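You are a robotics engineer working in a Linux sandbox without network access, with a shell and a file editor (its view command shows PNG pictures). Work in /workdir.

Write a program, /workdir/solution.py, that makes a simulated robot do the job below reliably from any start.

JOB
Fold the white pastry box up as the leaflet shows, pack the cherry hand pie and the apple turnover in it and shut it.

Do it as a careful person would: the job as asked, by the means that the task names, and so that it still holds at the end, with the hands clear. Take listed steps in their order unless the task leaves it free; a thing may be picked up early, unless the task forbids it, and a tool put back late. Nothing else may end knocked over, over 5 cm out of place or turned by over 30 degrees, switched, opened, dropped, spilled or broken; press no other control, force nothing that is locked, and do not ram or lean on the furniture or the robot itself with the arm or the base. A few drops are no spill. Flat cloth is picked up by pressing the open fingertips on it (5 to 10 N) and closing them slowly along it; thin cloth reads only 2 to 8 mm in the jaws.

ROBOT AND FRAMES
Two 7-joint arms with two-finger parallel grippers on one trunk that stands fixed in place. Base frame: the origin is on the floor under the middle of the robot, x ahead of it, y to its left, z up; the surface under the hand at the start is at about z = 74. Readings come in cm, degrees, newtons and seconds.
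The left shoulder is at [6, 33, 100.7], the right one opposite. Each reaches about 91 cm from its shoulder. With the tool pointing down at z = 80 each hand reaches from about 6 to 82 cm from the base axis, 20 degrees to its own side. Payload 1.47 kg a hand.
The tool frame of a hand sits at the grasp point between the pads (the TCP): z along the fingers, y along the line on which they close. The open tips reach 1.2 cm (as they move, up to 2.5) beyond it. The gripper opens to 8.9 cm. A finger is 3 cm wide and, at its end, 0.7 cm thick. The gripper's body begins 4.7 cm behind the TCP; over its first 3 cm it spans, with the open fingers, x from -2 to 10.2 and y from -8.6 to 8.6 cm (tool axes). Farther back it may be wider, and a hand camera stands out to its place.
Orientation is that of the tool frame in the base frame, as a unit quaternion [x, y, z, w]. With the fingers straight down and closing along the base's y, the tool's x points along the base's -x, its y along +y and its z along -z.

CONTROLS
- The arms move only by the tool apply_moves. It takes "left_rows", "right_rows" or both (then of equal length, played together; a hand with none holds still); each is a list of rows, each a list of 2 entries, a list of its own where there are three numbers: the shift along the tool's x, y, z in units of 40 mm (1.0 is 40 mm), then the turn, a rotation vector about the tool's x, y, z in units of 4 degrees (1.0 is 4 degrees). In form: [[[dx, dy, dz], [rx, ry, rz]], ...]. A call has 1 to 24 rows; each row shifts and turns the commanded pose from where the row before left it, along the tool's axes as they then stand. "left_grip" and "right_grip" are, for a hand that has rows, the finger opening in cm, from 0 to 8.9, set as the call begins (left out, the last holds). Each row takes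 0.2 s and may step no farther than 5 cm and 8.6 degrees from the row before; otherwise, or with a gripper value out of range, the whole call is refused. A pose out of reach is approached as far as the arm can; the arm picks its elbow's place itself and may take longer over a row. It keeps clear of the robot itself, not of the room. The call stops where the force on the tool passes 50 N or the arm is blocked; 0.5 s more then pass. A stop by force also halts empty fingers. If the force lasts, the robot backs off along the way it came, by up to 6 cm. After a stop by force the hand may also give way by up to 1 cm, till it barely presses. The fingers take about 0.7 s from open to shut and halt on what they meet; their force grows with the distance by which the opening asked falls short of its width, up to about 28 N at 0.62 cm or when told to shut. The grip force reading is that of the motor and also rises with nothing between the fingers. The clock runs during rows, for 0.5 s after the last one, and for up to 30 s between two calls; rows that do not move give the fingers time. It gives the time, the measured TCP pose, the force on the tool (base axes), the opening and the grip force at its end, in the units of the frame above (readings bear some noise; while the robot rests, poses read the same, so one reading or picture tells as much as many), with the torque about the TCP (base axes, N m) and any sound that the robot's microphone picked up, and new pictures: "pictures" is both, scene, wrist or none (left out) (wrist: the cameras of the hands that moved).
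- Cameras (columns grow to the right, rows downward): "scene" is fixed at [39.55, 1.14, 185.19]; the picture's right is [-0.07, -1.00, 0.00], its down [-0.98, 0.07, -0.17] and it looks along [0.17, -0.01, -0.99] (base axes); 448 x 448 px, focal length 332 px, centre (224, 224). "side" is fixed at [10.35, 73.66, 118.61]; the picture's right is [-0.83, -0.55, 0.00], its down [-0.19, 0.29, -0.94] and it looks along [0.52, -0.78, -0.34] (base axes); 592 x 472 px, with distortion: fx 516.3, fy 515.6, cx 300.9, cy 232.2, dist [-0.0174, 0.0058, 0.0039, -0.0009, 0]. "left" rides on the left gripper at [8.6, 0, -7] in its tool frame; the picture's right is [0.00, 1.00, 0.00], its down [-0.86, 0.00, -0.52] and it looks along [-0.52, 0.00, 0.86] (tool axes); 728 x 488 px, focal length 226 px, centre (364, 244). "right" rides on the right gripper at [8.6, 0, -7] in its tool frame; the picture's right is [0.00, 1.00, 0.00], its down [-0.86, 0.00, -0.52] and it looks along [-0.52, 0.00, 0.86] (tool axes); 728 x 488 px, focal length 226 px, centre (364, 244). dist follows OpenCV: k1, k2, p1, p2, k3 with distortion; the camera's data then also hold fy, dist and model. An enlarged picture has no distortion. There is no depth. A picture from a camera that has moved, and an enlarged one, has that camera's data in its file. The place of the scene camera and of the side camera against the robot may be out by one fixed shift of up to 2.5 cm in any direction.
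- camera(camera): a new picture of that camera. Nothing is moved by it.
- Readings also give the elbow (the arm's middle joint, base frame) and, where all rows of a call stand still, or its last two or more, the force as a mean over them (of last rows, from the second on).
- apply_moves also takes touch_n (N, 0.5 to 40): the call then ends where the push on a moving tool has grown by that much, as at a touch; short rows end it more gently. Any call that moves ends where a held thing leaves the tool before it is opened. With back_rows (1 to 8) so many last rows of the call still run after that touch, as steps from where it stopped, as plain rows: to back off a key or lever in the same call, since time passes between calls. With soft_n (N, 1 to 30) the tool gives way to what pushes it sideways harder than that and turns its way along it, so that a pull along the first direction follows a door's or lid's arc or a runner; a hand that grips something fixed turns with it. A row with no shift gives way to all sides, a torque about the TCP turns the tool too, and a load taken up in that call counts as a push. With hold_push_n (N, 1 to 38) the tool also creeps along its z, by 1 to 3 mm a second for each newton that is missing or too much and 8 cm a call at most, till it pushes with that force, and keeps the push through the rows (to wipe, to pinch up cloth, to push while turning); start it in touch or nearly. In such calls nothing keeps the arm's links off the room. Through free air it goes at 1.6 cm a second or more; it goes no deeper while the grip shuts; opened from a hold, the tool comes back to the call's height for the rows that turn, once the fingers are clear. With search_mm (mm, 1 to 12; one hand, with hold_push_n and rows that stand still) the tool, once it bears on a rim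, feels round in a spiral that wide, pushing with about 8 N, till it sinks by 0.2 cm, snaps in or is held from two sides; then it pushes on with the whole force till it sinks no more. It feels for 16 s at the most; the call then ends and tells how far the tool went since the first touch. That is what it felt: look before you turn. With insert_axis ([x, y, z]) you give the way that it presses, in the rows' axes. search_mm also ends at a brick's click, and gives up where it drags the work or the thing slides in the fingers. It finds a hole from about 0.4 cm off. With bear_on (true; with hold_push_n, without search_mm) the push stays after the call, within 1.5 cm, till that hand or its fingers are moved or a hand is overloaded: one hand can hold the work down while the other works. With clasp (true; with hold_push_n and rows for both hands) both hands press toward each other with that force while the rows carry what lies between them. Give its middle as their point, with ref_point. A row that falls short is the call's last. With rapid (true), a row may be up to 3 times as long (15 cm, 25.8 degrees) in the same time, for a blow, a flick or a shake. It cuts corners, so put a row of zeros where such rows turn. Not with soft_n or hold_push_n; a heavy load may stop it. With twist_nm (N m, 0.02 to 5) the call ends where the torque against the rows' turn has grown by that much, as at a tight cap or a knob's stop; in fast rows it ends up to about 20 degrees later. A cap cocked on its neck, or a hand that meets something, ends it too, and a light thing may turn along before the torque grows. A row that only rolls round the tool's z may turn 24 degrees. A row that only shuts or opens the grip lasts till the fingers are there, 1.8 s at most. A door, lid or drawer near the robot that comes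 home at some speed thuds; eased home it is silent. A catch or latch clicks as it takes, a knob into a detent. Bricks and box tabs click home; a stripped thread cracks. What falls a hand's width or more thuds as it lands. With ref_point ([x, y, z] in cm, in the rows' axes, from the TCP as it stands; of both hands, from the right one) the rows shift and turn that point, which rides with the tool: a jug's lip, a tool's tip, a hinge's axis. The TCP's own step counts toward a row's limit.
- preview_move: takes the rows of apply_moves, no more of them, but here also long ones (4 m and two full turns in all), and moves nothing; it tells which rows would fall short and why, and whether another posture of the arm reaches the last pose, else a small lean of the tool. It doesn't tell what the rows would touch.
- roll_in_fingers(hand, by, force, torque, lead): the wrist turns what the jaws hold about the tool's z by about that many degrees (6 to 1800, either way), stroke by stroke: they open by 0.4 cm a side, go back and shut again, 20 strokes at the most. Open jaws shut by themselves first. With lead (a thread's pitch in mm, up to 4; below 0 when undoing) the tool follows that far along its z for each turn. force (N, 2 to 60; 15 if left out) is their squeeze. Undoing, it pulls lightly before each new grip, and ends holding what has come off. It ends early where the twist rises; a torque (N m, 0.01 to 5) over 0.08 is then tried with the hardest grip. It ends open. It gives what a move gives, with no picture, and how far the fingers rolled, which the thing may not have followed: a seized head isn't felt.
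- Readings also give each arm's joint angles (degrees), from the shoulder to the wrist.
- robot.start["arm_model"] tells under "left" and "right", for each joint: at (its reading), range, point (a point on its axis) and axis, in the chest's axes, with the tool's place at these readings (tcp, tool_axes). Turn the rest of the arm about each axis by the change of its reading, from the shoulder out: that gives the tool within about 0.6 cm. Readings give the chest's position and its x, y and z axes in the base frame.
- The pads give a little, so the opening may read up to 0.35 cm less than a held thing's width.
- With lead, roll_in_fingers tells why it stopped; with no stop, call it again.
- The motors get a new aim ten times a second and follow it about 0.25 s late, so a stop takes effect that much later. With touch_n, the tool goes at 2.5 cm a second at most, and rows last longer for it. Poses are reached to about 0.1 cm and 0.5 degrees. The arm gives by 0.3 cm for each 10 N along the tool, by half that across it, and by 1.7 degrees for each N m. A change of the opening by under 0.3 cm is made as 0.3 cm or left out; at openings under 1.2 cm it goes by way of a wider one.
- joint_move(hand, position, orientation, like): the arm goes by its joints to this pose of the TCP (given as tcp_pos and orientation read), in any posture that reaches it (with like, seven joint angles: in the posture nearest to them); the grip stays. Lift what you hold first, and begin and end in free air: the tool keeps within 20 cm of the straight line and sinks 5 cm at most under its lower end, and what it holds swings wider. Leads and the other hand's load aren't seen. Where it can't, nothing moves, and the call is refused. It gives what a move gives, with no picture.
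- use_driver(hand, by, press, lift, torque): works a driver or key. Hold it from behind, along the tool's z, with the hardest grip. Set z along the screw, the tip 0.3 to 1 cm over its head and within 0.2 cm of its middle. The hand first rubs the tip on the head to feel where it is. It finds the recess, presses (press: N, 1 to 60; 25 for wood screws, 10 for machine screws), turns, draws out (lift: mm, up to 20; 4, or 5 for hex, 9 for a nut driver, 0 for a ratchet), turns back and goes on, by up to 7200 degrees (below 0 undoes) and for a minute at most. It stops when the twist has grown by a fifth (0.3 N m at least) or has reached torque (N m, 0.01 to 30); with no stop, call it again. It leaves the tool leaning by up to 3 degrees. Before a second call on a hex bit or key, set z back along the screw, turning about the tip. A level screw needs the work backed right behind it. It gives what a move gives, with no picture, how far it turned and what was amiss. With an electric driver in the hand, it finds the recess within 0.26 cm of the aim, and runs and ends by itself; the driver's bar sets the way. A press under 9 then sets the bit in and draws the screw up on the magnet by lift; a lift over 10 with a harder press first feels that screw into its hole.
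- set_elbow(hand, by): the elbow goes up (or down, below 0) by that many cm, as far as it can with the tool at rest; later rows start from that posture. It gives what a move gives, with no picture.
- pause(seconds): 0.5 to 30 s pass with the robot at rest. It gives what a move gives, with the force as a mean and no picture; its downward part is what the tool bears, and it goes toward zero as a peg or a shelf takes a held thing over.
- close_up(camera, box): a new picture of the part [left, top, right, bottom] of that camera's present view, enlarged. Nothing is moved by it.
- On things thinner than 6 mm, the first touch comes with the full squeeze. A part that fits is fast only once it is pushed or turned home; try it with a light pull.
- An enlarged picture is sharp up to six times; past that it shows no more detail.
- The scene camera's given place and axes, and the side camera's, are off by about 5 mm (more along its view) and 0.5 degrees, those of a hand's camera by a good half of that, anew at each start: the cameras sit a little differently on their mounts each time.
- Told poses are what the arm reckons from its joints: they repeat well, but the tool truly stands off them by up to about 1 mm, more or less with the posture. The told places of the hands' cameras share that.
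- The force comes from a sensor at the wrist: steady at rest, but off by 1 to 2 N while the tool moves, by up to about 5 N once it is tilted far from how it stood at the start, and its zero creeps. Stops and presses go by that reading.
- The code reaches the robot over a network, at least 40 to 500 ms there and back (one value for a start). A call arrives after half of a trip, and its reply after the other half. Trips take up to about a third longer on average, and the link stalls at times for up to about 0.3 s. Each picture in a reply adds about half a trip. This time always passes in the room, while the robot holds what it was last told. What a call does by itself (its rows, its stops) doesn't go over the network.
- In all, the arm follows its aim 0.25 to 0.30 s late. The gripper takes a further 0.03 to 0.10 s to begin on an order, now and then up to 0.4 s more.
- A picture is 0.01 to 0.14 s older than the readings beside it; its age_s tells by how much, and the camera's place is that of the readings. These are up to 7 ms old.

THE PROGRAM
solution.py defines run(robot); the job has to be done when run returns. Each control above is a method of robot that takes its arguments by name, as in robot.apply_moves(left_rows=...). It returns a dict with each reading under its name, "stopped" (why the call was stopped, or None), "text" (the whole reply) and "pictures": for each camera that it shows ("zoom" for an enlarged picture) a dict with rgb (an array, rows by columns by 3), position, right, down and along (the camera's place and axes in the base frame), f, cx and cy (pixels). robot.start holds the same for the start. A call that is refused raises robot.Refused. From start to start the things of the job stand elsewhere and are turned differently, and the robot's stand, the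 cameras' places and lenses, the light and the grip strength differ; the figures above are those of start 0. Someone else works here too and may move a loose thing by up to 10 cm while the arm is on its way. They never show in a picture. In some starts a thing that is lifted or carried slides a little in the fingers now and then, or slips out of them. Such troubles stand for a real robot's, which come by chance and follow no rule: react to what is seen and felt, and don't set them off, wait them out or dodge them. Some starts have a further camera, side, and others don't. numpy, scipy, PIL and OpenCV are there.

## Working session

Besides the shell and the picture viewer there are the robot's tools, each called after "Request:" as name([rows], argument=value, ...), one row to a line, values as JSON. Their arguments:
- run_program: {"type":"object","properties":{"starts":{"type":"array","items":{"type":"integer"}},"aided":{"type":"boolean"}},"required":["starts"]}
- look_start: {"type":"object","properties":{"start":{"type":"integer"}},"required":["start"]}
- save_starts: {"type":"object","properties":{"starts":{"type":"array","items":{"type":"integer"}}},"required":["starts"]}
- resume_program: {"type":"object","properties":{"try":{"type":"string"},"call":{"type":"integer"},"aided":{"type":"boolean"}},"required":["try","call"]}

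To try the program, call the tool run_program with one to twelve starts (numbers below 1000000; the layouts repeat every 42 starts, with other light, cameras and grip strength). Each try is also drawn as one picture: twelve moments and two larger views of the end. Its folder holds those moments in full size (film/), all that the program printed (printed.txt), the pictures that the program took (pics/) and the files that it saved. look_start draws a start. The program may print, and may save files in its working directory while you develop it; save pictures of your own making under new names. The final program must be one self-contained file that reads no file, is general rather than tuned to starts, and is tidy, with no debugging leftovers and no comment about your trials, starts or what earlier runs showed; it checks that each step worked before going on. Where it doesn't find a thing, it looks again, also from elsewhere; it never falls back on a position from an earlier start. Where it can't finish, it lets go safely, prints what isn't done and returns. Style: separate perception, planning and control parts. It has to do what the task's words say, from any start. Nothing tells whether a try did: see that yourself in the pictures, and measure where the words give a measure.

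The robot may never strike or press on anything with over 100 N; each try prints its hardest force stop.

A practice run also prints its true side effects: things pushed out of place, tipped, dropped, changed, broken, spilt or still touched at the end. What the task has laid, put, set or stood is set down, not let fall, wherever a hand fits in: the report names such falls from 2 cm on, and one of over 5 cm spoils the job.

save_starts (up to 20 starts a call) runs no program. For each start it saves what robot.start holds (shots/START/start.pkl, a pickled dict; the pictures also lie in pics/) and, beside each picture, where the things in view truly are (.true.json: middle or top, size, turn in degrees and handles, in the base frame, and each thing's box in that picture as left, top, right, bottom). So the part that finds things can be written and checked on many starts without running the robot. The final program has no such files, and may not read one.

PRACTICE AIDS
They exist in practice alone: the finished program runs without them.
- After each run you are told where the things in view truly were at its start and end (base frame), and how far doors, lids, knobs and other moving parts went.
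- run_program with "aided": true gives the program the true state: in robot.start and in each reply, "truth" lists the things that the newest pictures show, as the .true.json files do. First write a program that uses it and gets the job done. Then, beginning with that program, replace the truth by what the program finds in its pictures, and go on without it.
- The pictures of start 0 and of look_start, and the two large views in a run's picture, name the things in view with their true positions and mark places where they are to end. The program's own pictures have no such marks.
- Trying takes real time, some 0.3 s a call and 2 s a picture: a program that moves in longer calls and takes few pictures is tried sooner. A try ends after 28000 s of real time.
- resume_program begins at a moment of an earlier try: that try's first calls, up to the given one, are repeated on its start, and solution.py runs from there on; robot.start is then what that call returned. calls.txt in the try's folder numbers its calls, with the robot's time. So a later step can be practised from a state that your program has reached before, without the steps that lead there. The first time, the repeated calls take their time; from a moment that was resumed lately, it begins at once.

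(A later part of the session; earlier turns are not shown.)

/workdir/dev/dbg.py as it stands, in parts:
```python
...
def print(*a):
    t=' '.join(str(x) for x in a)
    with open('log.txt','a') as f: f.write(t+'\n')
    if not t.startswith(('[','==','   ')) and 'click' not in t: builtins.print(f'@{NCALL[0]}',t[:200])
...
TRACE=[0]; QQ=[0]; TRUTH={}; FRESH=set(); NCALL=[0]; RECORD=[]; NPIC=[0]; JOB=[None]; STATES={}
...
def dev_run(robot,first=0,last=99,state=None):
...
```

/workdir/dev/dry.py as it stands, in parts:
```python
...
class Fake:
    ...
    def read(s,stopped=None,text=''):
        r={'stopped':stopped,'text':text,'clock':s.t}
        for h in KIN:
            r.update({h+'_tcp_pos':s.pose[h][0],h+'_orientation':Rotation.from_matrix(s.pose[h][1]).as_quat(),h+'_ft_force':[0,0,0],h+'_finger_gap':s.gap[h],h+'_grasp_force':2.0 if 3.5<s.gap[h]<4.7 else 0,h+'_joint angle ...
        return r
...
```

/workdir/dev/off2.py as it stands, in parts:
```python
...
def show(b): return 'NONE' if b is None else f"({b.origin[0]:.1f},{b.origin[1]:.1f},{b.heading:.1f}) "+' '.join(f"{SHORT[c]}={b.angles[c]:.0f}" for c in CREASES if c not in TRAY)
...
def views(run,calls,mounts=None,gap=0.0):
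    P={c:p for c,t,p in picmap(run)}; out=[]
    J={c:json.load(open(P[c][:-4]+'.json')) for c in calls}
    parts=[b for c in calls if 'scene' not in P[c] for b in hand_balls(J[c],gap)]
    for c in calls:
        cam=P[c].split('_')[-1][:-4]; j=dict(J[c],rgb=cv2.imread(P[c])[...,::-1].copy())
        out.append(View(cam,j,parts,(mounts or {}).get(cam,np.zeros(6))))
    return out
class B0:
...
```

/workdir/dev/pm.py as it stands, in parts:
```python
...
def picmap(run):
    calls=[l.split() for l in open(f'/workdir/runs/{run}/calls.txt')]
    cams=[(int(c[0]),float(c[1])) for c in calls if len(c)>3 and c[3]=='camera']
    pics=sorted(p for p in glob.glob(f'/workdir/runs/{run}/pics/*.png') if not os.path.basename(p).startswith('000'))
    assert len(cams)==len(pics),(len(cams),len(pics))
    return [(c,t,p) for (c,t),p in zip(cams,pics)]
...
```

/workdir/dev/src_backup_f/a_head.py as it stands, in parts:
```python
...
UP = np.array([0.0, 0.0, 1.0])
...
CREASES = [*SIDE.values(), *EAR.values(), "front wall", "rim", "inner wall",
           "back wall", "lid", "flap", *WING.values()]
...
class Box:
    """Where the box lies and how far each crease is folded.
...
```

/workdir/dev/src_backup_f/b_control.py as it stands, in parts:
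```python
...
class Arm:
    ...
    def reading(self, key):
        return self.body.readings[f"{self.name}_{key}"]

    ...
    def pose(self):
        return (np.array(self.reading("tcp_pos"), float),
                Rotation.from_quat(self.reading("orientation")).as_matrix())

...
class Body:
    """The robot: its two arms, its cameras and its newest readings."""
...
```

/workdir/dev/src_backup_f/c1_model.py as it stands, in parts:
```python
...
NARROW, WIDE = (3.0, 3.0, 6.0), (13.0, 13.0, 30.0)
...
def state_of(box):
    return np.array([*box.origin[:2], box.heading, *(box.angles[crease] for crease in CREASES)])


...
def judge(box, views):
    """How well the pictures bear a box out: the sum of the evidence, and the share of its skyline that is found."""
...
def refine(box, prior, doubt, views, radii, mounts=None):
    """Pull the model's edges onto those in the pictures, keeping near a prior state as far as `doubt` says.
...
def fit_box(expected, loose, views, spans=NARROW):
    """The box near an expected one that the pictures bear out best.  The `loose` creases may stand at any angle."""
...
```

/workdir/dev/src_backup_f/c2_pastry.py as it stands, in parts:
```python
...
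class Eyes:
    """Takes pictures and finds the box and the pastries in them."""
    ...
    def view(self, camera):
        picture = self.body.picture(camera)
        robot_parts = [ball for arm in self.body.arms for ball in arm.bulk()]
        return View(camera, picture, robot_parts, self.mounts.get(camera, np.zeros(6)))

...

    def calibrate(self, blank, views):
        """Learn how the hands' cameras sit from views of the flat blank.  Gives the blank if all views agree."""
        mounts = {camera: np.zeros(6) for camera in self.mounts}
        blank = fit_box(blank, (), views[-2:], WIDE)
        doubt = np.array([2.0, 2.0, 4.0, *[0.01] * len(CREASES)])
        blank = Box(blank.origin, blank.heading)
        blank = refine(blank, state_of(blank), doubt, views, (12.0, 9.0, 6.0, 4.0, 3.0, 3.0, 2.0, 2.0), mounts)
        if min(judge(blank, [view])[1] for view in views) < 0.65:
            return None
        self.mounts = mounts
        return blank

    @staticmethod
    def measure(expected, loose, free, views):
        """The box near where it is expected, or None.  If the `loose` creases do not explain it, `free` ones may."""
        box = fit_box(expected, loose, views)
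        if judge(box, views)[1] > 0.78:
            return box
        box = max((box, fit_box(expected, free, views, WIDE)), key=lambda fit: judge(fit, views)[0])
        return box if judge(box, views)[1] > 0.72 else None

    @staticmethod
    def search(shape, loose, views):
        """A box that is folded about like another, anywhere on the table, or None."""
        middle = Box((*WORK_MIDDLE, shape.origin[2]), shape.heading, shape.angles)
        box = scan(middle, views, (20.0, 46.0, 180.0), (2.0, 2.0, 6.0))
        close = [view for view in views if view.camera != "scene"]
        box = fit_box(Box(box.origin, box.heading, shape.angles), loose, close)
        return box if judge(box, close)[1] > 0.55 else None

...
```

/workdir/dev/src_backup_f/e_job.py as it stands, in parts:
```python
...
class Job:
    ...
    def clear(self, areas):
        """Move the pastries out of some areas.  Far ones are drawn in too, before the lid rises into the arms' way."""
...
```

```bash
cd /workdir; cat > /tmp/c6.py <<'E'
exec(open('/workdir/dev/off2.py').read())
from multiprocessing import Pool
def one(run):
    cams=[(c,p) for c,t,p in picmap(run)]; k=[i for i,(c,p) in enumerate(cams) if 'scene' in p][0]
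    first=k
    while 'scene' in cams[k+3][1]: k+=3
    b=Eyes.search(Box(74*UP,90.0),(),views(run,[c for c,p in cams[k-2:k+1]]))
    if b is None: return run+' none'
    cs=[c for c,p in cams[k+1:k+7]]
    radii=(12.0,9.0,6.0,4.0,3.0,3.0,2.0,2.0)
    doubt=np.array([2.0,2.0,4.0,*[0.01]*len(CREASES)])
    V=sum((views(run,cs[i:i+2]) for i in(0,2,4)),[])
    mounts={c:np.zeros(6) for c in('left','right')}
    blank=fit_box(b,(),V[-2:],WIDE); blank=Box(blank.origin,blank.heading)
    blank=refine(blank,state_of(blank),doubt,V,radii,mounts)
    f=lambda b:f"({b.origin[0]:.2f},{b.origin[1]:.2f},{b.heading:.2f})"
    t=f"{run} joint {f(blank)} {[round(float(judge(blank,[v])[1]),2) for v in V]}\n"
    for cam in mounts:
        own=[v for v in V if v.camera==cam]; m={cam:mounts[cam].copy()}
        bb=refine(blank,state_of(blank),doubt,own,(6.,6.,4.,3.,3.,2.,2.),m)
        t+=f"    {cam:5s} {np.round(mounts[cam],2).tolist()} -> {np.round(m[cam],2).tolist()} d {np.round(bb.origin-blank.origin,2)[:2].tolist()} {bb.heading-blank.heading:+.2f} {[round(float(judge(bb,[v])[1]),2) for v in own]}\n"
    return t
runs=[f'078_start{s}' for s in range(30,42)]
with Pool(4) as p:
    for t in p.map(one,runs): print(t,end='')
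E
nproc; python3 /tmp/c6.py
```

```text
2
078_start30 joint (56.60,-7.63,-106.00) [1.0, 0.88, 0.99, 0.95, 1.0, 0.97]
    left  [-0.11, 0.18, -0.35, 0.27, -0.06, 0.03] -> [-0.09, 0.07, -0.41, 0.14, -0.12, -0.06] d [0.07, 0.07] +0.09 [1.0, 0.98, 1.0]
    right [0.27, 0.44, 0.01, 0.39, 0.25, -0.05] -> [0.25, 0.35, -0.07, 0.24, 0.32, 0.13] d [0.06, -0.1] -0.14 [0.98, 0.94, 0.97]
078_start31 joint (57.59,-10.79,119.09) [1.0, 1.0, 0.95, 1.0, 0.92, 1.0]
    left  [-0.07, -0.24, 0.0, -0.08, -0.19, 0.3] -> [-0.12, -0.24, -0.0, -0.11, -0.01, 0.0] d [0.13, 0.09] +0.35 [1.0, 0.95, 0.92]
    right [-0.06, 0.07, -0.24, -0.01, -0.26, 0.27] -> [-0.12, 0.06, -0.25, -0.03, -0.05, -0.02] d [-0.05, -0.05] +0.35 [0.99, 1.0, 1.0]
078_start32 joint (50.90,1.32,68.64) [1.0, 0.9, 1.0, 0.83, 1.0, 0.94]
    left  [-0.36, 0.14, 0.04, 0.02, 0.07, -0.04] -> [-0.35, 0.13, 0.03, 0.01, 0.01, 0.06] d [-0.05, 0.03] -0.12 [1.0, 1.0, 1.0]
    right [0.02, 0.22, -0.25, 0.3, -0.31, -0.32] -> [-0.06, 0.11, -0.28, 0.1, -0.18, -0.1] d [-0.05, -0.25] -0.19 [0.97, 1.0, 0.95]
078_start33 joint (62.64,3.44,-86.59) [1.0, 1.0, 0.8, 1.0, 1.0, 1.0]
    left  [0.04, 0.09, 0.22, 0.5, -0.23, -0.17] -> [0.06, -0.14, 0.08, 0.28, -0.38, -0.25] d [0.08, 0.22] +0.06 [1.0, 1.0, 1.0]
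    right [0.06, -0.1, 0.76, -0.07, -0.23, -0.04] -> [0.05, -0.11, 0.75, -0.09, -0.18, -0.1] d [-0.03, -0.02] +0.08 [1.0, 1.0, 1.0]
078_start34 joint (61.09,13.93,-87.51) [1.0, 1.0, 1.0, 1.0, 1.0, 1.0]
    left  [0.13, 0.15, -0.3, -0.12, -0.83, -0.1] -> [0.06, 0.25, -0.23, 0.01, -0.57, -0.35] d [0.04, -0.08] +0.33 [0.99, 1.0, 1.0]
    right [0.21, -0.23, 0.06, -0.05, 0.02, 0.35] -> [0.16, -0.22, 0.07, -0.04, 0.18, 0.08] d [-0.14, 0.02] +0.30 [1.0, 1.0, 1.0]
078_start35 joint (62.37,-10.08,95.12) [1.0, 1.0, 1.0, 1.0, 1.0, 1.0]
    left  [-0.02, -0.04, -0.09, -0.14, 0.02, 0.07] -> [-0.03, -0.04, -0.09, -0.14, 0.04, 0.04] d [0.02, -0.01] +0.04 [1.0, 1.0, 1.0]
    right [0.35, -0.14, 0.59, 0.06, 0.11, -0.18] -> [0.37, -0.11, 0.61, 0.09, 0.01, -0.06] d [0.02, 0.02] -0.15 [1.0, 1.0, 1.0]
078_start36 joint (62.19,-6.24,-95.36) [0.99, 1.0, 1.0, 1.0, 1.0, 1.0]
    left  [0.07, 0.05, -0.44, -0.14, -0.13, 0.2] -> [-0.01, -0.02, -0.45, -0.19, 0.06, 0.04] d [0.07, -0.09] +0.24 [1.0, 1.0, 1.0]
    right [0.19, 0.01, 0.79, 0.15, -0.29, 0.27] -> [0.13, 0.02, 0.79, 0.16, -0.09, -0.06] d [-0.17, 0.03] +0.37 [1.0, 1.0, 1.0]
078_start37 joint (58.24,9.55,140.32) [1.0, 1.0, 0.55, 1.0, 0.83, 1.0]
    left  [0.08, 0.29, 0.69, 0.08, 0.04, -0.17] -> [-0.08, 0.17, 0.62, 0.02, -0.05, -0.03] d [-0.18, 0.16] -0.18 [1.0, 0.92, 0.94]
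    right [0.1, -0.27, 0.07, 0.01, 0.23, -0.04] -> [0.11, -0.3, 0.05, -0.03, 0.17, 0.12] d [0.06, 0.0] -0.18 [1.0, 1.0, 1.0]
078_start38 joint (54.67,4.84,-68.67) [0.99, 1.0, 1.0, 1.0, 0.98, 1.0]
    left  [-0.11, -0.2, 0.29, -0.25, 0.08, -0.03] -> [-0.09, -0.2, 0.29, -0.24, 0.05, 0.04] d [-0.01, -0.02] -0.09 [0.99, 1.0, 0.98]
    right [0.34, 0.02, -0.32, 0.01, -0.09, 0.36] -> [0.28, 0.02, -0.32, 0.02, 0.1, 0.02] d [-0.17, -0.06] +0.39 [1.0, 1.0, 1.0]
078_start39 joint (52.55,4.76,116.78) [0.98, 1.0, 0.96, 1.0, 0.97, 1.0]
    left  [-0.27, -0.14, 0.5, -0.08, 0.25, -0.1] -> [-0.23, -0.14, 0.51, -0.07, 0.13, 0.09] d [-0.09, -0.05] -0.23 [0.98, 0.96, 0.97]
    right [-0.16, 0.26, 0.58, 0.21, 0.54, 0.18] -> [-0.14, 0.27, 0.59, 0.23, 0.46, 0.3] d [0.02, 0.03] -0.14 [1.0, 1.0, 1.0]
078_start40 joint (63.61,-3.50,125.30) [1.0, 0.7, 0.99, 1.0, 0.97, 0.96]
    left  [-0.03, -0.15, -0.43, -0.01, -0.22, 0.38] -> [-0.09, -0.16, -0.43, -0.03, -0.01, 0.0] d [0.15, 0.13] +0.45 [1.0, 0.99, 0.97]
    right [-0.08, 0.41, -0.02, 0.2, -0.39, 0.3] -> [-0.31, 0.11, -0.15, -0.15, 0.01, 0.12] d [0.15, -0.19] +0.31 [1.0, 1.0, 1.0]
078_start41 joint (64.25,-0.59,107.93) [1.0, 0.99, 1.0, 1.0, 1.0, 1.0]
    left  [-0.15, -0.1, 0.48, 0.01, 0.19, -0.43] -> [-0.07, -0.1, 0.48, 0.02, -0.07, -0.01] d [-0.21, -0.08] -0.49 [1.0, 1.0, 1.0]
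    right [0.08, -0.11, 0.3, -0.37, 0.23, 0.01] -> [0.15, 0.11, 0.43, -0.08, 0.05, -0.02] d [-0.1, 0.13] -0.02 [1.0, 1.0, 1.0]
```

```bash
cd /workdir; python3 - <<'E'
p='src/c2_pastry.py'; s=open(p).read()
old=s[s.index("    def calibrate(self, blank, views):"):s.index("    @staticmethod\n    def measure")]
new='''    def calibrate(self, blank, views):
        """Learn how the hands' cameras sit from views of the flat blank.  Gives the blank if all views agree.

        All views together fix the blank's heading.  Each camera is then fitted by itself,
        as the two arms reckon their places a little differently.
        """
        mounts, flat = {camera: np.zeros(6) for camera in self.mounts}, [0.01] * len(CREASES)
        blank = fit_box(blank, (), views[-2:], WIDE)
        blank = Box(blank.origin, blank.heading)
        blank = refine(blank, state_of(blank), np.array([2.0, 2.0, 4.0, *flat]), views,
                       (12.0, 9.0, 6.0, 4.0, 3.0, 3.0, 2.0, 2.0), mounts)
        for camera in self.mounts:
            own, mount = [view for view in views if view.camera == camera], {camera: mounts[camera]}
            seen = refine(blank, state_of(blank), np.array([0.15, 0.15, 0.02, *flat]), own,
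                          (6.0, 6.0, 4.0, 3.0, 3.0, 2.0, 2.0), mount)
            if min(judge(seen, [view])[1] for view in own) < 0.6:
                return None
            mounts.update(mount)
        self.mounts = mounts
        return blank

'''
open(p,'w').write(s.replace(old,new))
E
cat > /tmp/c7.py <<'E'
exec(open('/workdir/dev/off2.py').read())
from multiprocessing import Pool
_j=judge; LOG=[]
def judge(b,v):
    r=_j(b,v)
    if len(v)==1: LOG.append(round(float(r[1]),2))
    return r
def one(run):
    LOG.clear()
    cams=[(c,p) for c,t,p in picmap(run)]; k=[i for i,(c,p) in enumerate(cams) if 'scene' in p][0]
    while 'scene' in cams[k+3][1]: k+=3
    b=Eyes.search(Box(74*UP,90.0),(),views(run,[c for c,p in cams[k-2:k+1]]))
    cs=[c for c,p in cams[k+1:k+7]]
    V=sum((views(run,cs[i:i+2]) for i in(0,2,4)),[])
    e=Eyes(B0); b=e.calibrate(b,V)
    return f"{run} {show(b)[:20]} {LOG} { {k:np.round(v,2).tolist() for k,v in e.mounts.items()} }"
with Pool(2) as p:
    for t in p.map(one,[f'078_start{s}' for s in range(30,42)]): print(t)
E
python3 /tmp/c7.py
cat > dev/e32.py <<'E'

TRACE[0]=1; QQ[0]=1
_mv=Body.move
def _dmove(self,paths,*a,**k):
    try: return _mv(self,paths,*a,**k)
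    except Trouble as t:
        if 'did not get' in str(t):
            for arm,path in paths.items(): print(f"[{NCALL[0]}] MISS {arm.name} goal {path[-1][0]} z {np.round(path[-1][1][:,2],2).tolist()} x {np.round(path[-1][1][:,0],2).tolist()} at {arm.pose[0]} elbow {arm.reading('elbow')}")
            print('   TEXT',self.readings['text'][:900].replace('\n',' | '))
        raise
Body.move=_dmove
def run(robot): dev_run(robot)
E
dev/mk.sh dev/e32.py
```

```text
078_start30 (56.6,-7.6,-106.0) N [1.0, 0.98, 1.0, 0.98, 0.94, 0.97] {'left': [-0.08, 0.07, -0.41, 0.15, -0.16, 0.02], 'right': [0.23, 0.35, -0.07, 0.25, 0.38, 0.01]}
078_start31 (57.6,-10.8,119.1) N [1.0, 0.95, 0.92, 0.99, 1.0, 1.0] {'left': [-0.08, -0.24, -0.0, -0.1, -0.18, 0.3], 'right': [-0.07, 0.06, -0.25, -0.03, -0.23, 0.27]}
078_start32 (50.9,1.3,68.6) NBE= [1.0, 1.0, 1.0, 0.97, 1.0, 0.95] {'left': [-0.36, 0.13, 0.03, 0.01, 0.07, -0.04], 'right': [-0.09, 0.11, -0.28, 0.1, -0.08, -0.26]}
078_start33 (62.6,3.4,-86.6) NBE [1.0, 1.0, 1.0, 1.0, 1.0, 1.0] {'left': [0.07, -0.14, 0.08, 0.29, -0.4, -0.2], 'right': [0.06, -0.11, 0.75, -0.09, -0.22, -0.03]}
078_start34 (61.1,13.9,-87.5) NB [0.99, 1.0, 1.0, 1.0, 1.0, 1.0] {'left': [0.11, 0.25, -0.23, 0.01, -0.73, -0.06], 'right': [0.2, -0.23, 0.07, -0.05, 0.04, 0.33]}
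078_start35 (62.4,-10.1,95.1) NB [1.0, 1.0, 1.0, 1.0, 1.0, 1.0] {'left': [-0.02, -0.04, -0.09, -0.13, 0.02, 0.07], 'right': [0.35, -0.12, 0.61, 0.1, 0.09, -0.19]}
078_start36 (62.2,-6.2,-95.4) NB [1.0, 1.0, 1.0, 1.0, 1.0, 1.0] {'left': [0.03, -0.02, -0.45, -0.19, -0.06, 0.25], 'right': [0.18, 0.02, 0.79, 0.16, -0.28, 0.25]}
078_start37 (58.2,9.5,140.3) NBE [1.0, 0.92, 0.94, 1.0, 1.0, 1.0] {'left': [-0.1, 0.17, 0.63, 0.03, 0.03, -0.18], 'right': [0.09, -0.3, 0.05, -0.03, 0.27, -0.03]}
078_start38 (54.7,4.8,-68.7) NBE [0.99, 1.0, 0.98, 1.0, 1.0, 1.0] {'left': [-0.11, -0.2, 0.29, -0.24, 0.09, -0.03], 'right': [0.34, 0.02, -0.32, 0.03, -0.1, 0.35]}
078_start39 (52.5,4.8,116.8) NBE [0.98, 0.96, 0.97, 1.0, 1.0, 1.0] {'left': [-0.27, -0.14, 0.51, -0.07, 0.25, -0.1], 'right': [-0.16, 0.27, 0.59, 0.23, 0.53, 0.18]}
078_start40 (63.6,-3.5,125.3) NB [1.0, 0.99, 0.97, 1.0, 1.0, 1.0] {'left': [-0.03, -0.16, -0.43, -0.02, -0.23, 0.38], 'right': [-0.27, 0.1, -0.15, -0.14, -0.16, 0.37]}
078_start41 (64.3,-0.6,107.9) NB [1.0, 1.0, 1.0, 1.0, 1.0, 1.0] {'left': [-0.14, -0.1, 0.48, 0.02, 0.18, -0.43], 'right': [0.14, 0.11, 0.43, -0.09, 0.06, -0.03]}
```

Request:
run_program(starts=[31,34,37,40,41], aided=true)

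```text
start 31: the program ran to its end; ended at 918 s after 443 calls; force stops 0; side effects: none; picture: runs/080_start31/film.png
truly, at the start (base frame, cm): white pastry box middle [57.7, -10.7, 74.1], turned 29.0 degrees; cherry hand pie middle [67.1, 41.6, 75.0], turned 118.0 degrees; white pastry box inside top [57.6, -10.6, 74.2], turned 29.0 degrees; apple turnover middle [77.2, -37.2, 75.0], turned -135.0 degrees
truly, at the end (base frame, cm): white pastry box middle [48.5, -2.2, 74.1], turned -1.0 degrees; cherry hand pie middle [52.0, -3.2, 75.2], turned 89.0 degrees; white pastry box inside top [48.5, -2.1, 74.2], turned -1.0 degrees; apple turnover middle [44.8, -3.0, 75.2], turned -91.0 degrees; white pastry box wall top middle [48.4, -11.0, 79.5], turned to 85.9 degrees (shut 90.0, open 0.0); white pastry box back wall middle [48.7, 6.8, 76.8], turned to 87.9 degrees (shut 90.0, open 0.0); white pastry box front wall middle [48.4, -11.2, 76.8], turned to 89.5 degrees (shut 90.0, open 0.0); white pastry box inner wall middle [48.4, -10.7, 76.9], turned to 93.4 degrees (shut 90.0, open 0.0); white pastry box left back ear middle [42.5, 6.6, 76.8], turned to 89.6 degrees (shut 90.0, open 0.0); white pastry box lid flap middle [48.4, -10.4, 76.8], turned to 86.5 degrees (shut 90.0, open 0.0); white pastry box left front ear middle [42.2, -10.9, 76.8], turned to 89.6 degrees (shut 90.0, open 0.0); white pastry box right back ear middle [54.9, 6.4, 76.8], turned to 89.6 degrees (shut 90.0, open 0.0); white pastry box right front ear middle [54.6, -11.1, 76.8], turned to 89.6 degrees (shut 90.0, open 0.0); white pastry box lid middle [48.6, -1.7, 79.3], turned to 93.4 degrees (shut 90.0, open 0.0); white pastry box left lid wing middle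 [40.0, -1.9, 77.1], turned to 94.4 degrees (shut 90.0, open 0.0); white pastry box left side middle [39.4, -2.1, 76.8], turned to 89.4 degrees (shut 90.0, open 0.0)
truly, parts that move: white pastry box left front ear turns from 90 (shut) to 0 (open) degrees: -0 at the start, -76.4 to 144.3 on the way, 89.6 at the end; white pastry box lid flap turns from 90 (shut) to 0 (open) degrees: 0 at the start, 0 to 109.9 on the way, 86.5 at the end; white pastry box left side turns from 90 (shut) to 0 (open) degrees: 0 at the start, 0 to 163.8 on the way, 89.4 at the end; white pastry box right lid wing turns from 90 (shut) to 0 (open) degrees: 0 at the start, 0 to 169.5 on the way, 93.8 at the end; white pastry box lid turns from 90 (shut) to 0 (open) degrees: 0 at the start, -3.3 to 93.4 on the way, 93.4 at the end; white pastry box front wall turns from 90 (shut) to 0 (open) degrees: -0 at the start, -0 to 90.6 on the way, 89.5 at the end; white pastry box wall top turns from 90 (shut) to 0 (open) degrees: -0 at the start, -0.1 to 88.5 on the way, 85.9 at the end; white pastry box inner wall turns from 90 (shut) to 0 (open) degrees: -0 at the start, -0 to 132.8 on the way, 93.4 at the end
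@27   !! 27 left hand out of reach, : row 1
@28   !! 28 right hand out of reach, : row 1
@36   !! 36 left hand out of reach, : row 1
@44   !! 44 left hand out of reach, : row 1
@52   !! 52 left hand out of reach, : row 1
@61   !! 61 left hand out of reach, : row 1
@62   !! 62 right hand out of reach, : row 1
@70   !! 70 right hand out of reach, : row 1
@78   !! 78 right hand out of reach, : row 1
@81   !! 81 left hand out of reach, : row 1
@87   !! 87 left hand out of reach, : row 1
@95   !! 95 left hand out of reach, : row 1
@102   !! 102 left hand out of reach, : row 1
@110   !! 110 left hand out of reach, : row 1
@118   !! 118 left hand out of reach, : row 1
@121   !! 121 right hand out of reach, : row 1
@141   !! 141 right hand out of reach, : row 1
@144   !! 144 left hand out of reach, : row 1
@150   !! 150 left hand out of reach, : row 1
@176   !! 176 right hand out of reach, : row 1
@301   !! 301 left hand out of reach, : row 1
@330   !! 330 left hand out of reach, : row 1
@443 DONE

start 34: the program ran to its end; ended at 942 s after 437 calls; force stops 0; side effects: none; picture: runs/080_start34/film.png
truly, at the start (base frame, cm): white pastry box middle [61.2, 13.9, 74.1], turned -177.0 degrees; cherry hand pie middle [86.4, 45.8, 75.0], turned 44.0 degrees; white pastry box inside top [61.2, 13.7, 74.2], turned -177.0 degrees; apple turnover middle [63.1, -30.1, 75.0], turned -5.0 degrees; white pastry box right lid wing middle [51.4, -10.0, 74.1], turned to 0.0 degrees (shut 90.0, open 0.0); white pastry box right back ear middle [50.0, 1.7, 74.1], turned to 0.0 degrees (shut 90.0, open 0.0); white pastry box lid middle [62.3, -9.1, 74.1], turned to 0.0 degrees (shut 90.0, open 0.0); white pastry box lid flap middle [62.8, -20.0, 74.1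], turned to 0.0 degrees (shut 90.0, open 0.0); white pastry box back wall middle [61.8, 2.2, 74.1], turned to -0.0 degrees (shut 90.0, open 0.0); white pastry box right side middle [49.4, 13.3, 74.1], turned to 0.0 degrees (shut 90.0, open 0.0); white pastry box left lid wing middle [73.2, -9.0, 74.1], turned to 0.0 degrees (shut 90.0, open 0.0)
truly, at the end (base frame, cm): white pastry box middle [48.5, 2.0, 74.1], turned 179.0 degrees; cherry hand pie middle [44.7, 2.9, 75.2], turned 90.0 degrees; white pastry box inside top [48.5, 1.8, 74.2], turned 179.0 degrees; apple turnover middle [52.0, 2.5, 75.2], turned -91.0 degrees; white pastry box wall top middle [48.6, 10.7, 79.5], turned to 85.5 degrees (shut 90.0, open 0.0); white pastry box back wall middle [48.3, -7.1, 76.8], turned to 88.2 degrees (shut 90.0, open 0.0); white pastry box front wall middle [48.6, 10.9, 76.8], turned to 89.5 degrees (shut 90.0, open 0.0); white pastry box inner wall middle [48.6, 10.4, 76.9], turned to 93.7 degrees (shut 90.0, open 0.0); white pastry box right back ear middle [42.1, -6.7, 76.8], turned to 90.2 degrees (shut 90.0, open 0.0); white pastry box lid flap middle [48.6, 10.1, 76.8], turned to 86.9 degrees (shut 90.0, open 0.0); white pastry box right front ear middle [42.4, 10.8, 76.8], turned to 89.6 degrees (shut 90.0, open 0.0); white pastry box left back ear middle [54.6, -6.9, 76.8], turned to 90.2 degrees (shut 90.0, open 0.0); white pastry box left front ear middle [54.8, 10.6, 76.8], turned to 89.6 degrees (shut 90.0, open 0.0); white pastry box lid middle [48.5, 1.4, 79.3], turned to 93.1 degrees (shut 90.0, open 0.0); white pastry box right lid wing middle [39.9, 1.9, 77.1], turned to 94.0 degrees (shut 90.0, open 0.0); white pastry box right side middle [39.4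, 2.1, 76.8], turned to 89.4 degrees (shut 90.0, open 0.0)
truly, parts that move: white pastry box right lid wing turns from 90 (shut) to 0 (open) degrees: 0 at the start, 0 to 170.7 on the way, 94 at the end; white pastry box right back ear turns from 90 (shut) to 0 (open) degrees: 0 at the start, -81.9 to 166.5 on the way, 90.2 at the end; white pastry box lid turns from 90 (shut) to 0 (open) degrees: 0 at the start, -2.1 to 93.1 on the way, 93.1 at the end; white pastry box lid flap turns from 90 (shut) to 0 (open) degrees: 0 at the start, 0 to 109.8 on the way, 86.9 at the end; white pastry box back wall turns from 90 (shut) to 0 (open) degrees: -0 at the start, -0 to 90.5 on the way, 88.2 at the end; white pastry box right side turns from 90 (shut) to 0 (open) degrees: 0 at the start, 0 to 164.3 on the way, 89.4 at the end; white pastry box left lid wing turns from 90 (shut) to 0 (open) degrees: 0 at the start, 0 to 170.4 on the way, 93.9 at the end; white pastry box right front ear turns from 90 (shut) to 0 (open) degrees: -0 at the start, -77.9 to 148.8 on the way, 89.6 at the end
@332   !! 332 right hand out of reach, : row 1
@437 DONE

start 37: the program ran to its end; ended at 1063 s after 426 calls; force stops 0; side effects: none; picture: runs/080_start37/film.png
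truly, at the start (base frame, cm): white pastry box middle [58.1, 9.5, 74.1], turned 50.0 degrees; cherry hand pie middle [70.1, 49.1, 75.0], turned -97.0 degrees; white pastry box inside top [58.0, 9.6, 74.2], turned 50.0 degrees; apple turnover middle [62.1, -20.5, 75.0], turned 67.0 degrees; white pastry box left side middle [50.6, 0.5, 74.1], turned to 0.0 degrees (shut 90.0, open 0.0); white pastry box left front ear middle [59.5, -7.0, 74.1], turned to -0.0 degrees (shut 90.0, open 0.0); white pastry box left back ear middle [41.7, 7.9, 74.1], turned to 0.0 degrees (shut 90.0, open 0.0); white pastry box front wall middle [67.1, 2.0, 74.1], turned to -0.0 degrees (shut 90.0, open 0.0); white pastry box wall top middle [69.3, 0.2, 74.1], turned to -0.0 degrees (shut 90.0, open 0.0); white pastry box inner wall middle [71.6, -1.7, 74.1], turned to -0.0 degrees (shut 90.0, open 0.0); white pastry box back wall middle [49.2, 17.0, 74.1], turned to -0.0 degrees (shut 90.0, open 0.0); white pastry box left lid wing middle [33.2, 16.1, 74.1], turned to 0.0 degrees (shut 90.0, open 0.0); white pastry box lid flap middle [32.1, 31.2, 74.1], turned to 0.0 degrees (shut 90.0, open 0.0); white pastry box right lid wing middle [47.2, 32.9, 74.1], turned to 0.0 degrees (shut 90.0, open 0.0); white pastry box lid middle [40.5, 24.2, 74.1], turned to -0.0 degrees (shut 90.0, open 0.0); white pastry box right side middle [65.7, 18.6, 74.1], turned to -0.0 degrees (shut 90.0, open 0.0)
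truly, at the end (base frame, cm): white pastry box middle [43.8, -6.1, 74.1], turned 0.0 degrees; cherry hand pie middle [40.2, -6.9, 75.2], turned -90.0 degrees; white pastry box inside top [43.8, -6.0, 74.2], turned 0.0 degrees; apple turnover middle [47.3, -6.4, 75.2], turned 88.0 degrees; white pastry box wall top middle [43.7, -14.9, 79.5], turned to 87.0 degrees (shut 90.0, open 0.0); white pastry box back wall middle [43.8, 2.9, 76.8], turned to 87.9 degrees (shut 90.0, open 0.0); white pastry box front wall middle [43.7, -15.1, 76.8], turned to 89.5 degrees (shut 90.0, open 0.0); white pastry box inner wall middle [43.7, -14.6, 76.9], turned to 92.3 degrees (shut 90.0, open 0.0); white pastry box left back ear middle [37.7, 2.7, 76.7], turned to 89.7 degrees (shut 90.0, open 0.0); white pastry box left front ear middle [37.6, -14.8, 76.7], turned to 89.6 degrees (shut 90.0, open 0.0); white pastry box lid flap middle [43.7, -14.2, 76.6], turned to 85.8 degrees (shut 90.0, open 0.0); white pastry box right back ear middle [50.1, 2.6, 76.8], turned to 89.6 degrees (shut 90.0, open 0.0); white pastry box right front ear middle [49.9, -14.9, 76.8], turned to 89.6 degrees (shut 90.0, open 0.0); white pastry box lid middle [43.8, -5.6, 79.2], turned to 94.1 degrees (shut 90.0, open 0.0); white pastry box left lid wing middle [35.2, -5.8, 77.0], turned to 94.9 degrees (shut 90.0, open 0.0); white pastry box left side middle [34.7, -6.1, 76.8], turned to 91.3 degrees (shut 90.0, open 0.0)
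truly, parts that move: white pastry box left side turns from 90 (shut) to 0 (open) degrees: 0 at the start, 0 to 164.6 on the way, 91.3 at the end; white pastry box left front ear turns from 90 (shut) to 0 (open) degrees: -0 at the start, -78.9 to 145.2 on the way, 89.6 at the end; white pastry box left back ear turns from 90 (shut) to 0 (open) degrees: 0 at the start, -82 to 164.3 on the way, 89.7 at the end; white pastry box front wall turns from 90 (shut) to 0 (open) degrees: -0 at the start, -0 to 90.6 on the way, 89.5 at the end; white pastry box wall top turns from 90 (shut) to 0 (open) degrees: -0 at the start, -0.2 to 90.1 on the way, 87 at the end; white pastry box inner wall turns from 90 (shut) to 0 (open) degrees: -0 at the start, -0.6 to 140.4 on the way, 92.3 at the end; white pastry box back wall turns from 90 (shut) to 0 (open) degrees: -0 at the start, -0 to 90.5 on the way, 87.9 at the end; white pastry box left lid wing turns from 90 (shut) to 0 (open) degrees: 0 at the start, 0 to 170.9 on the way, 94.9 at the end
@175   !! 175 right hand out of reach, : row 1
@222   !! 222 right hand out of reach, : row 1
@248   !! 248 right hand out of reach, : row 1
@259   !! 259 right hand out of reach, : row 1
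@314   !! 314 right hand out of reach, : row 1
@426 DONE

start 40: the program ran to its end; ended at 1019 s after 454 calls; force stops 0; side effects: none; picture: runs/080_start40/film.png
truly, at the start (base frame, cm): white pastry box middle [63.6, -3.7, 74.1], turned 35.0 degrees; cherry hand pie middle [74.2, 30.4, 75.0], turned 90.0 degrees; white pastry box inside top [63.5, -3.6, 74.2], turned 35.0 degrees; apple turnover middle [75.6, -32.0, 75.0], turned -165.0 degrees
truly, at the end (base frame, cm): white pastry box middle [48.1, -1.8, 74.1], turned 1.0 degrees; cherry hand pie middle [51.7, -2.7, 75.2], turned 91.0 degrees; white pastry box inside top [48.1, -1.7, 74.2], turned 1.0 degrees; apple turnover middle [44.6, -2.5, 75.2], turned 91.0 degrees; white pastry box wall top middle [48.2, -10.6, 79.5], turned to 85.1 degrees (shut 90.0, open 0.0); white pastry box back wall middle [48.0, 7.2, 76.8], turned to 87.9 degrees (shut 90.0, open 0.0); white pastry box front wall middle [48.2, -10.8, 76.8], turned to 89.5 degrees (shut 90.0, open 0.0); white pastry box inner wall middle [48.2, -10.3, 76.9], turned to 94.1 degrees (shut 90.0, open 0.0); white pastry box left back ear middle [41.8, 6.9, 76.7], turned to 89.8 degrees (shut 90.0, open 0.0); white pastry box lid flap middle [48.2, -9.9, 76.7], turned to 86.1 degrees (shut 90.0, open 0.0); white pastry box left front ear middle [42.1, -10.6, 76.7], turned to 89.6 degrees (shut 90.0, open 0.0); white pastry box right back ear middle [54.2, 7.0, 76.8], turned to 89.6 degrees (shut 90.0, open 0.0); white pastry box right front ear middle [54.4, -10.5, 76.8], turned to 89.6 degrees (shut 90.0, open 0.0); white pastry box lid middle [48.1, -1.3, 79.2], turned to 93.8 degrees (shut 90.0, open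 0.0); white pastry box left lid wing middle [39.5, -1.7, 77.1], turned to 95.1 degrees (shut 90.0, open 0.0); white pastry box left side middle [39.1, -1.9, 76.8], turned to 91.2 degrees (shut 90.0, open 0.0)
truly, parts that move: white pastry box lid flap turns from 90 (shut) to 0 (open) degrees: 0 at the start, 0 to 109.7 on the way, 86.1 at the end; white pastry box lid turns from 90 (shut) to 0 (open) degrees: 0 at the start, -2.3 to 93.8 on the way, 93.8 at the end; white pastry box right lid wing turns from 90 (shut) to 0 (open) degrees: 0 at the start, 0 to 172 on the way, 95.4 at the end; white pastry box left front ear turns from 90 (shut) to 0 (open) degrees: -0 at the start, -77.3 to 146.1 on the way, 89.6 at the end; white pastry box left lid wing turns from 90 (shut) to 0 (open) degrees: 0 at the start, 0 to 172 on the way, 95.1 at the end; white pastry box left side turns from 90 (shut) to 0 (open) degrees: 0 at the start, -0.1 to 164.1 on the way, 91.2 at the end; white pastry box back wall turns from 90 (shut) to 0 (open) degrees: -0 at the start, -0 to 90.5 on the way, 87.9 at the end; white pastry box left back ear turns from 90 (shut) to 0 (open) degrees: 0 at the start, -81 to 166.8 on the way, 89.8 at the end
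@27   !! 27 left hand out of reach, : row 1
@36   !! 36 left hand out of reach, : row 1
@44   !! 44 left hand out of reach, : row 1
@52   !! 52 left hand out of reach, : row 1
@60   !! 60 left hand out of reach, : row 1
@69   !! 69 left hand out of reach, : row 1
@86   !! 86 left hand out of reach, : row 1
@92   !! 92 left hand out of reach, : row 1
@100   !! 100 left hand out of reach, : row 1
@108   !! 108 left hand out of reach, : row 1
@116   !! 116 left hand out of reach, : row 1
@140   !! 140 left hand out of reach, : row 1
@146   !! 146 left hand out of reach, : row 1
@181   !! 181 right hand out of reach, : row 1
@340   !! 340 left hand out of reach, : row 1
@420   !! 420 right hand out of reach, : row 1
@451   !! 451 right hand out of reach, : row 1
@454 DONE

start 41: the program ran to its end; ended at 934 s after 445 calls; force stops 0; side effects: none; picture: runs/080_start41/film.png
truly, at the start (base frame, cm): white pastry box middle [64.3, -0.5, 74.1], turned 18.0 degrees; cherry hand pie middle [80.1, 39.2, 75.0], turned -49.0 degrees; white pastry box inside top [64.3, -0.4, 74.2], turned 18.0 degrees; apple turnover middle [71.5, -39.8, 75.0], turned 13.0 degrees; white pastry box left front ear middle [56.7, -15.2, 74.1], turned to -0.0 degrees (shut 90.0, open 0.0); white pastry box inner wall middle [69.7, -17.2, 74.1], turned to -0.0 degrees (shut 90.0, open 0.0); white pastry box wall top middle [68.8, -14.4, 74.1], turned to -0.0 degrees (shut 90.0, open 0.0); white pastry box front wall middle [67.9, -11.6, 74.1], turned to -0.0 degrees (shut 90.0, open 0.0); white pastry box left side middle [53.1, -4.1, 74.1], turned to 0.0 degrees (shut 90.0, open 0.0); white pastry box right front ear middle [79.1, -8.0, 74.1], turned to -0.0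 degrees (shut 90.0, open 0.0); white pastry box right side middle [75.6, 3.1, 74.1], turned to 0.0 degrees (shut 90.0, open 0.0); white pastry box left back ear middle [49.6, 6.9, 74.1], turned to 0.0 degrees (shut 90.0, open 0.0); white pastry box back wall middle [60.8, 10.6, 74.1], turned to -0.0 degrees (shut 90.0, open 0.0)
truly, at the end (base frame, cm): white pastry box middle [52.2, 2.5, 74.1], turned 4.0 degrees; cherry hand pie middle [55.7, 2.4, 75.2], turned -86.0 degrees; white pastry box inside top [52.2, 2.6, 74.2], turned 4.0 degrees; apple turnover middle [48.6, 1.3, 75.2], turned -86.0 degrees; white pastry box wall top middle [52.9, -6.2, 79.5], turned to 85.6 degrees (shut 90.0, open 0.0); white pastry box back wall middle [51.5, 11.5, 76.8], turned to 87.9 degrees (shut 90.0, open 0.0); white pastry box front wall middle [52.9, -6.4, 76.8], turned to 89.5 degrees (shut 90.0, open 0.0); white pastry box left back ear middle [45.3, 10.7, 76.8], turned to 89.7 degrees (shut 90.0, open 0.0); white pastry box inner wall middle [52.8, -5.9, 76.9], turned to 93.6 degrees (shut 90.0, open 0.0); white pastry box left front ear middle [46.7, -6.7, 76.8], turned to 89.6 degrees (shut 90.0, open 0.0); white pastry box lid flap middle [52.8, -5.6, 76.7], turned to 86.1 degrees (shut 90.0, open 0.0); white pastry box right back ear middle [57.7, 11.7, 76.8], turned to 89.7 degrees (shut 90.0, open 0.0); white pastry box right front ear middle [59.0, -5.7, 76.8], turned to 89.6 degrees (shut 90.0, open 0.0); white pastry box lid middle [52.1, 3.1, 79.2], turned to 93.9 degrees (shut 90.0, open 0.0); white pastry box left lid wing middle [43.6, 2.1, 77.1], turned to 93.1 degrees (shut 90.0, open 0.0); white pastry box left side middle [43.1, 1.8, 76.8], turned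 to 89.5 degrees (shut 90.0, open 0.0)
truly, parts that move: white pastry box left front ear turns from 90 (shut) to 0 (open) degrees: -0 at the start, -76.3 to 150.1 on the way, 89.6 at the end; white pastry box inner wall turns from 90 (shut) to 0 (open) degrees: -0 at the start, -7.3 to 133.9 on the way, 93.6 at the end; white pastry box wall top turns from 90 (shut) to 0 (open) degrees: -0 at the start, -6.2 to 88.6 on the way, 85.6 at the end; white pastry box front wall turns from 90 (shut) to 0 (open) degrees: -0 at the start, -0 to 90.5 on the way, 89.5 at the end; white pastry box left side turns from 90 (shut) to 0 (open) degrees: 0 at the start, 0 to 163.8 on the way, 89.5 at the end; white pastry box right front ear turns from 90 (shut) to 0 (open) degrees: -0 at the start, -73.4 to 145.6 on the way, 89.6 at the end; white pastry box right side turns from 90 (shut) to 0 (open) degrees: 0 at the start, 0 to 162.7 on the way, 89.4 at the end; white pastry box left back ear turns from 90 (shut) to 0 (open) degrees: 0 at the start, -79.9 to 165.8 on the way, 89.7 at the end
@29   !! 29 left hand out of reach, : row 1
@37   !! 37 left hand out of reach, : row 1
@45   !! 45 left hand out of reach, : row 1
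@53   !! 53 left hand out of reach, : row 1
@62   !! 62 left hand out of reach, : row 1
@77   !! 77 right hand out of reach, : row 1
@80   !! 80 left hand out of reach, : row 1
@86   !! 86 left hand out of reach, : row 1
@94   !! 94 left hand out of reach, : row 1
@101   !! 101 left hand out of reach, : row 1
@109   !! 109 left hand out of reach, : row 1
@117   !! 117 left hand out of reach, : row 1
@139   !! 139 right hand out of reach, : row 1
@142   !! 142 left hand out of reach, : row 1
@148   !! 148 left hand out of reach, : row 1
@153   !! 153 left hand out of reach, : row 12 (row 12: the arm would meet the other arm; short by 0.4 cm and 2.0 degrees)
@154   !! 154 left hand out of reach, : row 1 (row 1: the arm would meet the other arm; short by 0.5 cm and 1.0 degrees)
@154 Trying again, as the left hand did not get where it was sent.
@156   !! 156 left hand out of reach, : row 1 (row 1: the arm would meet the other arm; short by 2.0 cm and 0.0 degrees)
@183   !! 183 right hand out of reach, : row 1
@191   !! 191 right hand out of reach, : row 1
@202   !! 202 right hand out of reach, : row 1
@231   !! 231 right hand out of reach, : row 1
@330   !! 330 left hand out of reach, : row 1
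@338   !! 338 left hand out of reach, : row 1
@349   !! 349 left hand out of reach, : row 1
@365   !! 365 left hand out of reach, : row 1
@445 DONE
```

```bash
cd /workdir; grep -n "" runs/080_start41/log.txt | sed -n '/^[0-9]*:== 4/,/^[0-9]*:== 5/p' | cut -d: -f2- | cut -c1-330 | grep -v '!!' | head -50
```

```text
== 4 raising the front wall @140
   141 R tip [-1.8 20.1 21.2] f [ 0.2 -0.3 -0.7] gap 0.00/22.6 n=19 q [-18  10  45 107  -7  68  30] 
[142] set_elbow left [-18  10  45 107  -7  68  30] -> [-18  10  45 107  -7  68  30] dt 0.8 
   143 F tip [  0.  -12.9   7.1] f [ 0.7  0.1 -1. ] gap 0.00/20.9 n=5 q [ 37  17 -29 122  33  46 -15] 
   144 F tip [  0.  -13.1   1.1] f [ 0.5 -0.  -0.2] gap 0.00/20.2 n=10 q [ 35  25 -26 123  42  40 -23] 
   145 F tip [  0.2 -12.7   0.2] f [-4.3 -2.8 16.6] gap 0.00/20.9 n=4 q [ 34  26 -25 122  43  39 -24] 
   146 F tip [  0.2 -12.7   0.2] f [ 0.3 -0.8 13.9] gap 0.00/20.4 n=3 q [ 34  26 -25 123  44  38 -25] 
   147 R tip [-1.6 20.  22.5] f [-0.  -0.3 -0.5] gap 0.00/22.3 n=1 q [-19   8  45 106  -6  68  29] 
[148] set_elbow left [-19   8  45 106  -6  68  29] -> [-19   9  45 106  -6  68  29] dt 0.9 
[149] 303s l (54.1,-7.7,90)  | q 0.99 err -0.10 -0.13 +0.5  cpu 0.1
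   150 R tip [-10.5   1.9   6.8] f [ 0.2 -1.2  0.1] gap 4.00/0.0 n=16 q [  3  18  40 136   6   5 121] 
   151 R tip [-9.4  2.1  2. ] f [ 0.3 -1.2  0. ] gap 4.00/0.0 n=9 q [ 10  26  32 135   4  -1 121] 
   152 R tip [-9.4  2.1  1.9] f [ 0.7 -1.7  0.2] gap 0.22/23.7 n=1 q [ 10  26  32 134   4  -1 121] 
   153 R tip [-9.5 -1.6  8.6] f [ 1.2  1.5 -2.5] gap 0.22/24.3 n=15 q [ 52  32   2  93 -20  63 150] 
   154 R tip [-9.5 -1.6  8.5] f [ 0.6  3.  -2.7] gap 0.22/24.4 n=9 q [ 53  32   2  92 -21  64 150] 
[154] MISS left goal [44.2 -5.9 80.5] z [0.18, -0.23, -0.96] x [0.07, 0.97, -0.22] at [ 44.2 -10.1  84.8] elbow [18.0, 16.9, 122.61]
   TEXT clock: 315.0 | left_tcp_pos: [44.21, -10.08, 84.85] | left_orientation: [0.73, 0.665, 0.155, -0.039] | left_ft_force: [0.6, 3.0, -2.7] | left_torque: [0.38, -0.03, -0.04] | left_finger_gap: 0.22 | left_grasp_force: 24.4 | left_joint angles: [52.6, 32.4, 2.4, 92.4, -20.6, 63.7, 150.0] | left_elbow: [18.0, 16.9, 122.61] | 
Trying again, as the left hand did not get where it was sent.
   155 R tip [-9.5 -1.8  8.7] f [-0.3  0.  -0.3] gap 2.99/0.0 n=3 q [ 52  32   3  92 -20  64 150] 
   156 R tip [-9.5 -1.8  8.7] f [-0.4  0.  -0.4] gap 2.99/0.1 n=8 q [ 52  32   3  92 -20  64 150] 
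[156] MISS left goal [ 44.2 -10.1 100.8] z [0.17, 0.26, -0.95] x [0.07, 0.96, 0.28] at [ 44.2 -10.3  85. ] elbow [18.0, 16.99, 122.7]
   TEXT clock: 317.2 | left_tcp_pos: [44.16, -10.28, 85.03] | left_orientation: [0.731, 0.665, 0.152, -0.037] | left_ft_force: [-0.4, 0.0, -0.4] | left_torque: [0.01, -0.07, -0.02] | left_finger_gap: 2.99 | left_grasp_force: 0.1 | left_joint angles: [52.5, 32.2, 2.6, 92.3, -20.3, 63.5, 149.7] | left_elbow: [18.0, 16.99, 122.7] |
[157] joint_move left [ 52  32   3  92 -20  64 150] -> [47 20  1 85  0 76 49] dt 2.9 
   158 F tip [  0.  -12.4  -0.2] f [1.5 2.1 7.7] gap 3.17/1.3 n=3 q [ 34  26 -24 123  44  38 -25] 
   159 F tip [ -0.1 -12.8  15.6] f [ 0.5  0.2 -0.3] gap 2.99/0.0 n=9 q [ 38   7 -31 119  22  55  -6] 
   160 R tip [-1.7 19.9 22.6] f [-0.1 -1.1 -0.4] gap 0.00/22.7 n=6 q [ 31   6  -7 106   1  68  24] F tip [ -1.6 -21.1  22.6] f [ 0.1  0.1 -0.2] gap 0.00/22.7 n=6 q [ 38  -1 -33 114   0  67   5] 
[162] 330s lr (54.0,-7.8,91) FW=14 WT=-13 LID=-4 | q 0.99 err -0.11 -0.06 -0.3 BAD FW=14/6 WT=-13/1 cpu 6.1
   163 R tip [0.1 4.1 7.1] f [ 0.7 -1.3  0.6] gap 0.00/22.4 n=17 q [ 36  27  -4 107  34  38  98] 
   164 R tip [0. 4. 1.] f [ 0.7 -1.3 -0.3] gap 0.00/22.7 n=11 q [ 37  34  -4 107  40  32  92] 
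   165 R tip [0.4 3.4 0.6] f [-4.3  4.5 18.5] gap 0.00/21.8 n=4 q [ 37  36  -4 106  40  32  92] 
   166 R tip [0.4 3.4 0.6] f [-0.3  1.5 19.8] gap 0.00/22.3 n=3 q [ 37  35  -3 106  40  31  91] 
   167 F tip [ -1.7 -20.9  22.5] f [ 0.3 -0.  -0.2] gap 0.00/23.0 n=1 q [ 38  -1 -32 114   0  67   5] 
[168] 347s r (54.2,-8.1,91)  | q 0.98 err -0.22 +0.01 -0.1 BAD FW=13/6 WT=-14/1 cpu 0.1
   169 F tip [  0.  -22.9   7.2] f [ 0.8  0.1 -0.6] gap 0.00/22.8 n=13 q [ 30  20 -39 120  40  55  56] 
   170 F tip [  0.1 -22.6   0.7] f [ 0.7  0.1 -1. ] gap 0.00/23.2 n=11 q [ 26  28 -33 120  49  49  48] 
   171 F tip [  0.1 -10.5   8.8] f [ 0.8 -0.8 -0.3] gap 0.00/21.5 n=20 q [ 42  17 -35 120  40  50  70] 
   172 F tip [ -0.  -19.5  10.8] f [ 0.9 -0.  -0.8] gap 0.00/22.7 n=5 q [ 35  15 -39 120  36  56  63] 
   173 F tip [ -1.5 -21.   22.6] f [ 0.5  0.3 -0.3] gap 0.00/22.6 n=13 q [ 38   0 -33 113   0  67   4] 
[174] 364s r (54.2,-8.1,91) FW=48 | q 0.96 err -0.19 +0.05 -0.1 BAD FW=48/40 WT=-14/1 cpu 0.3
== 5 locking the inner wall @174
```

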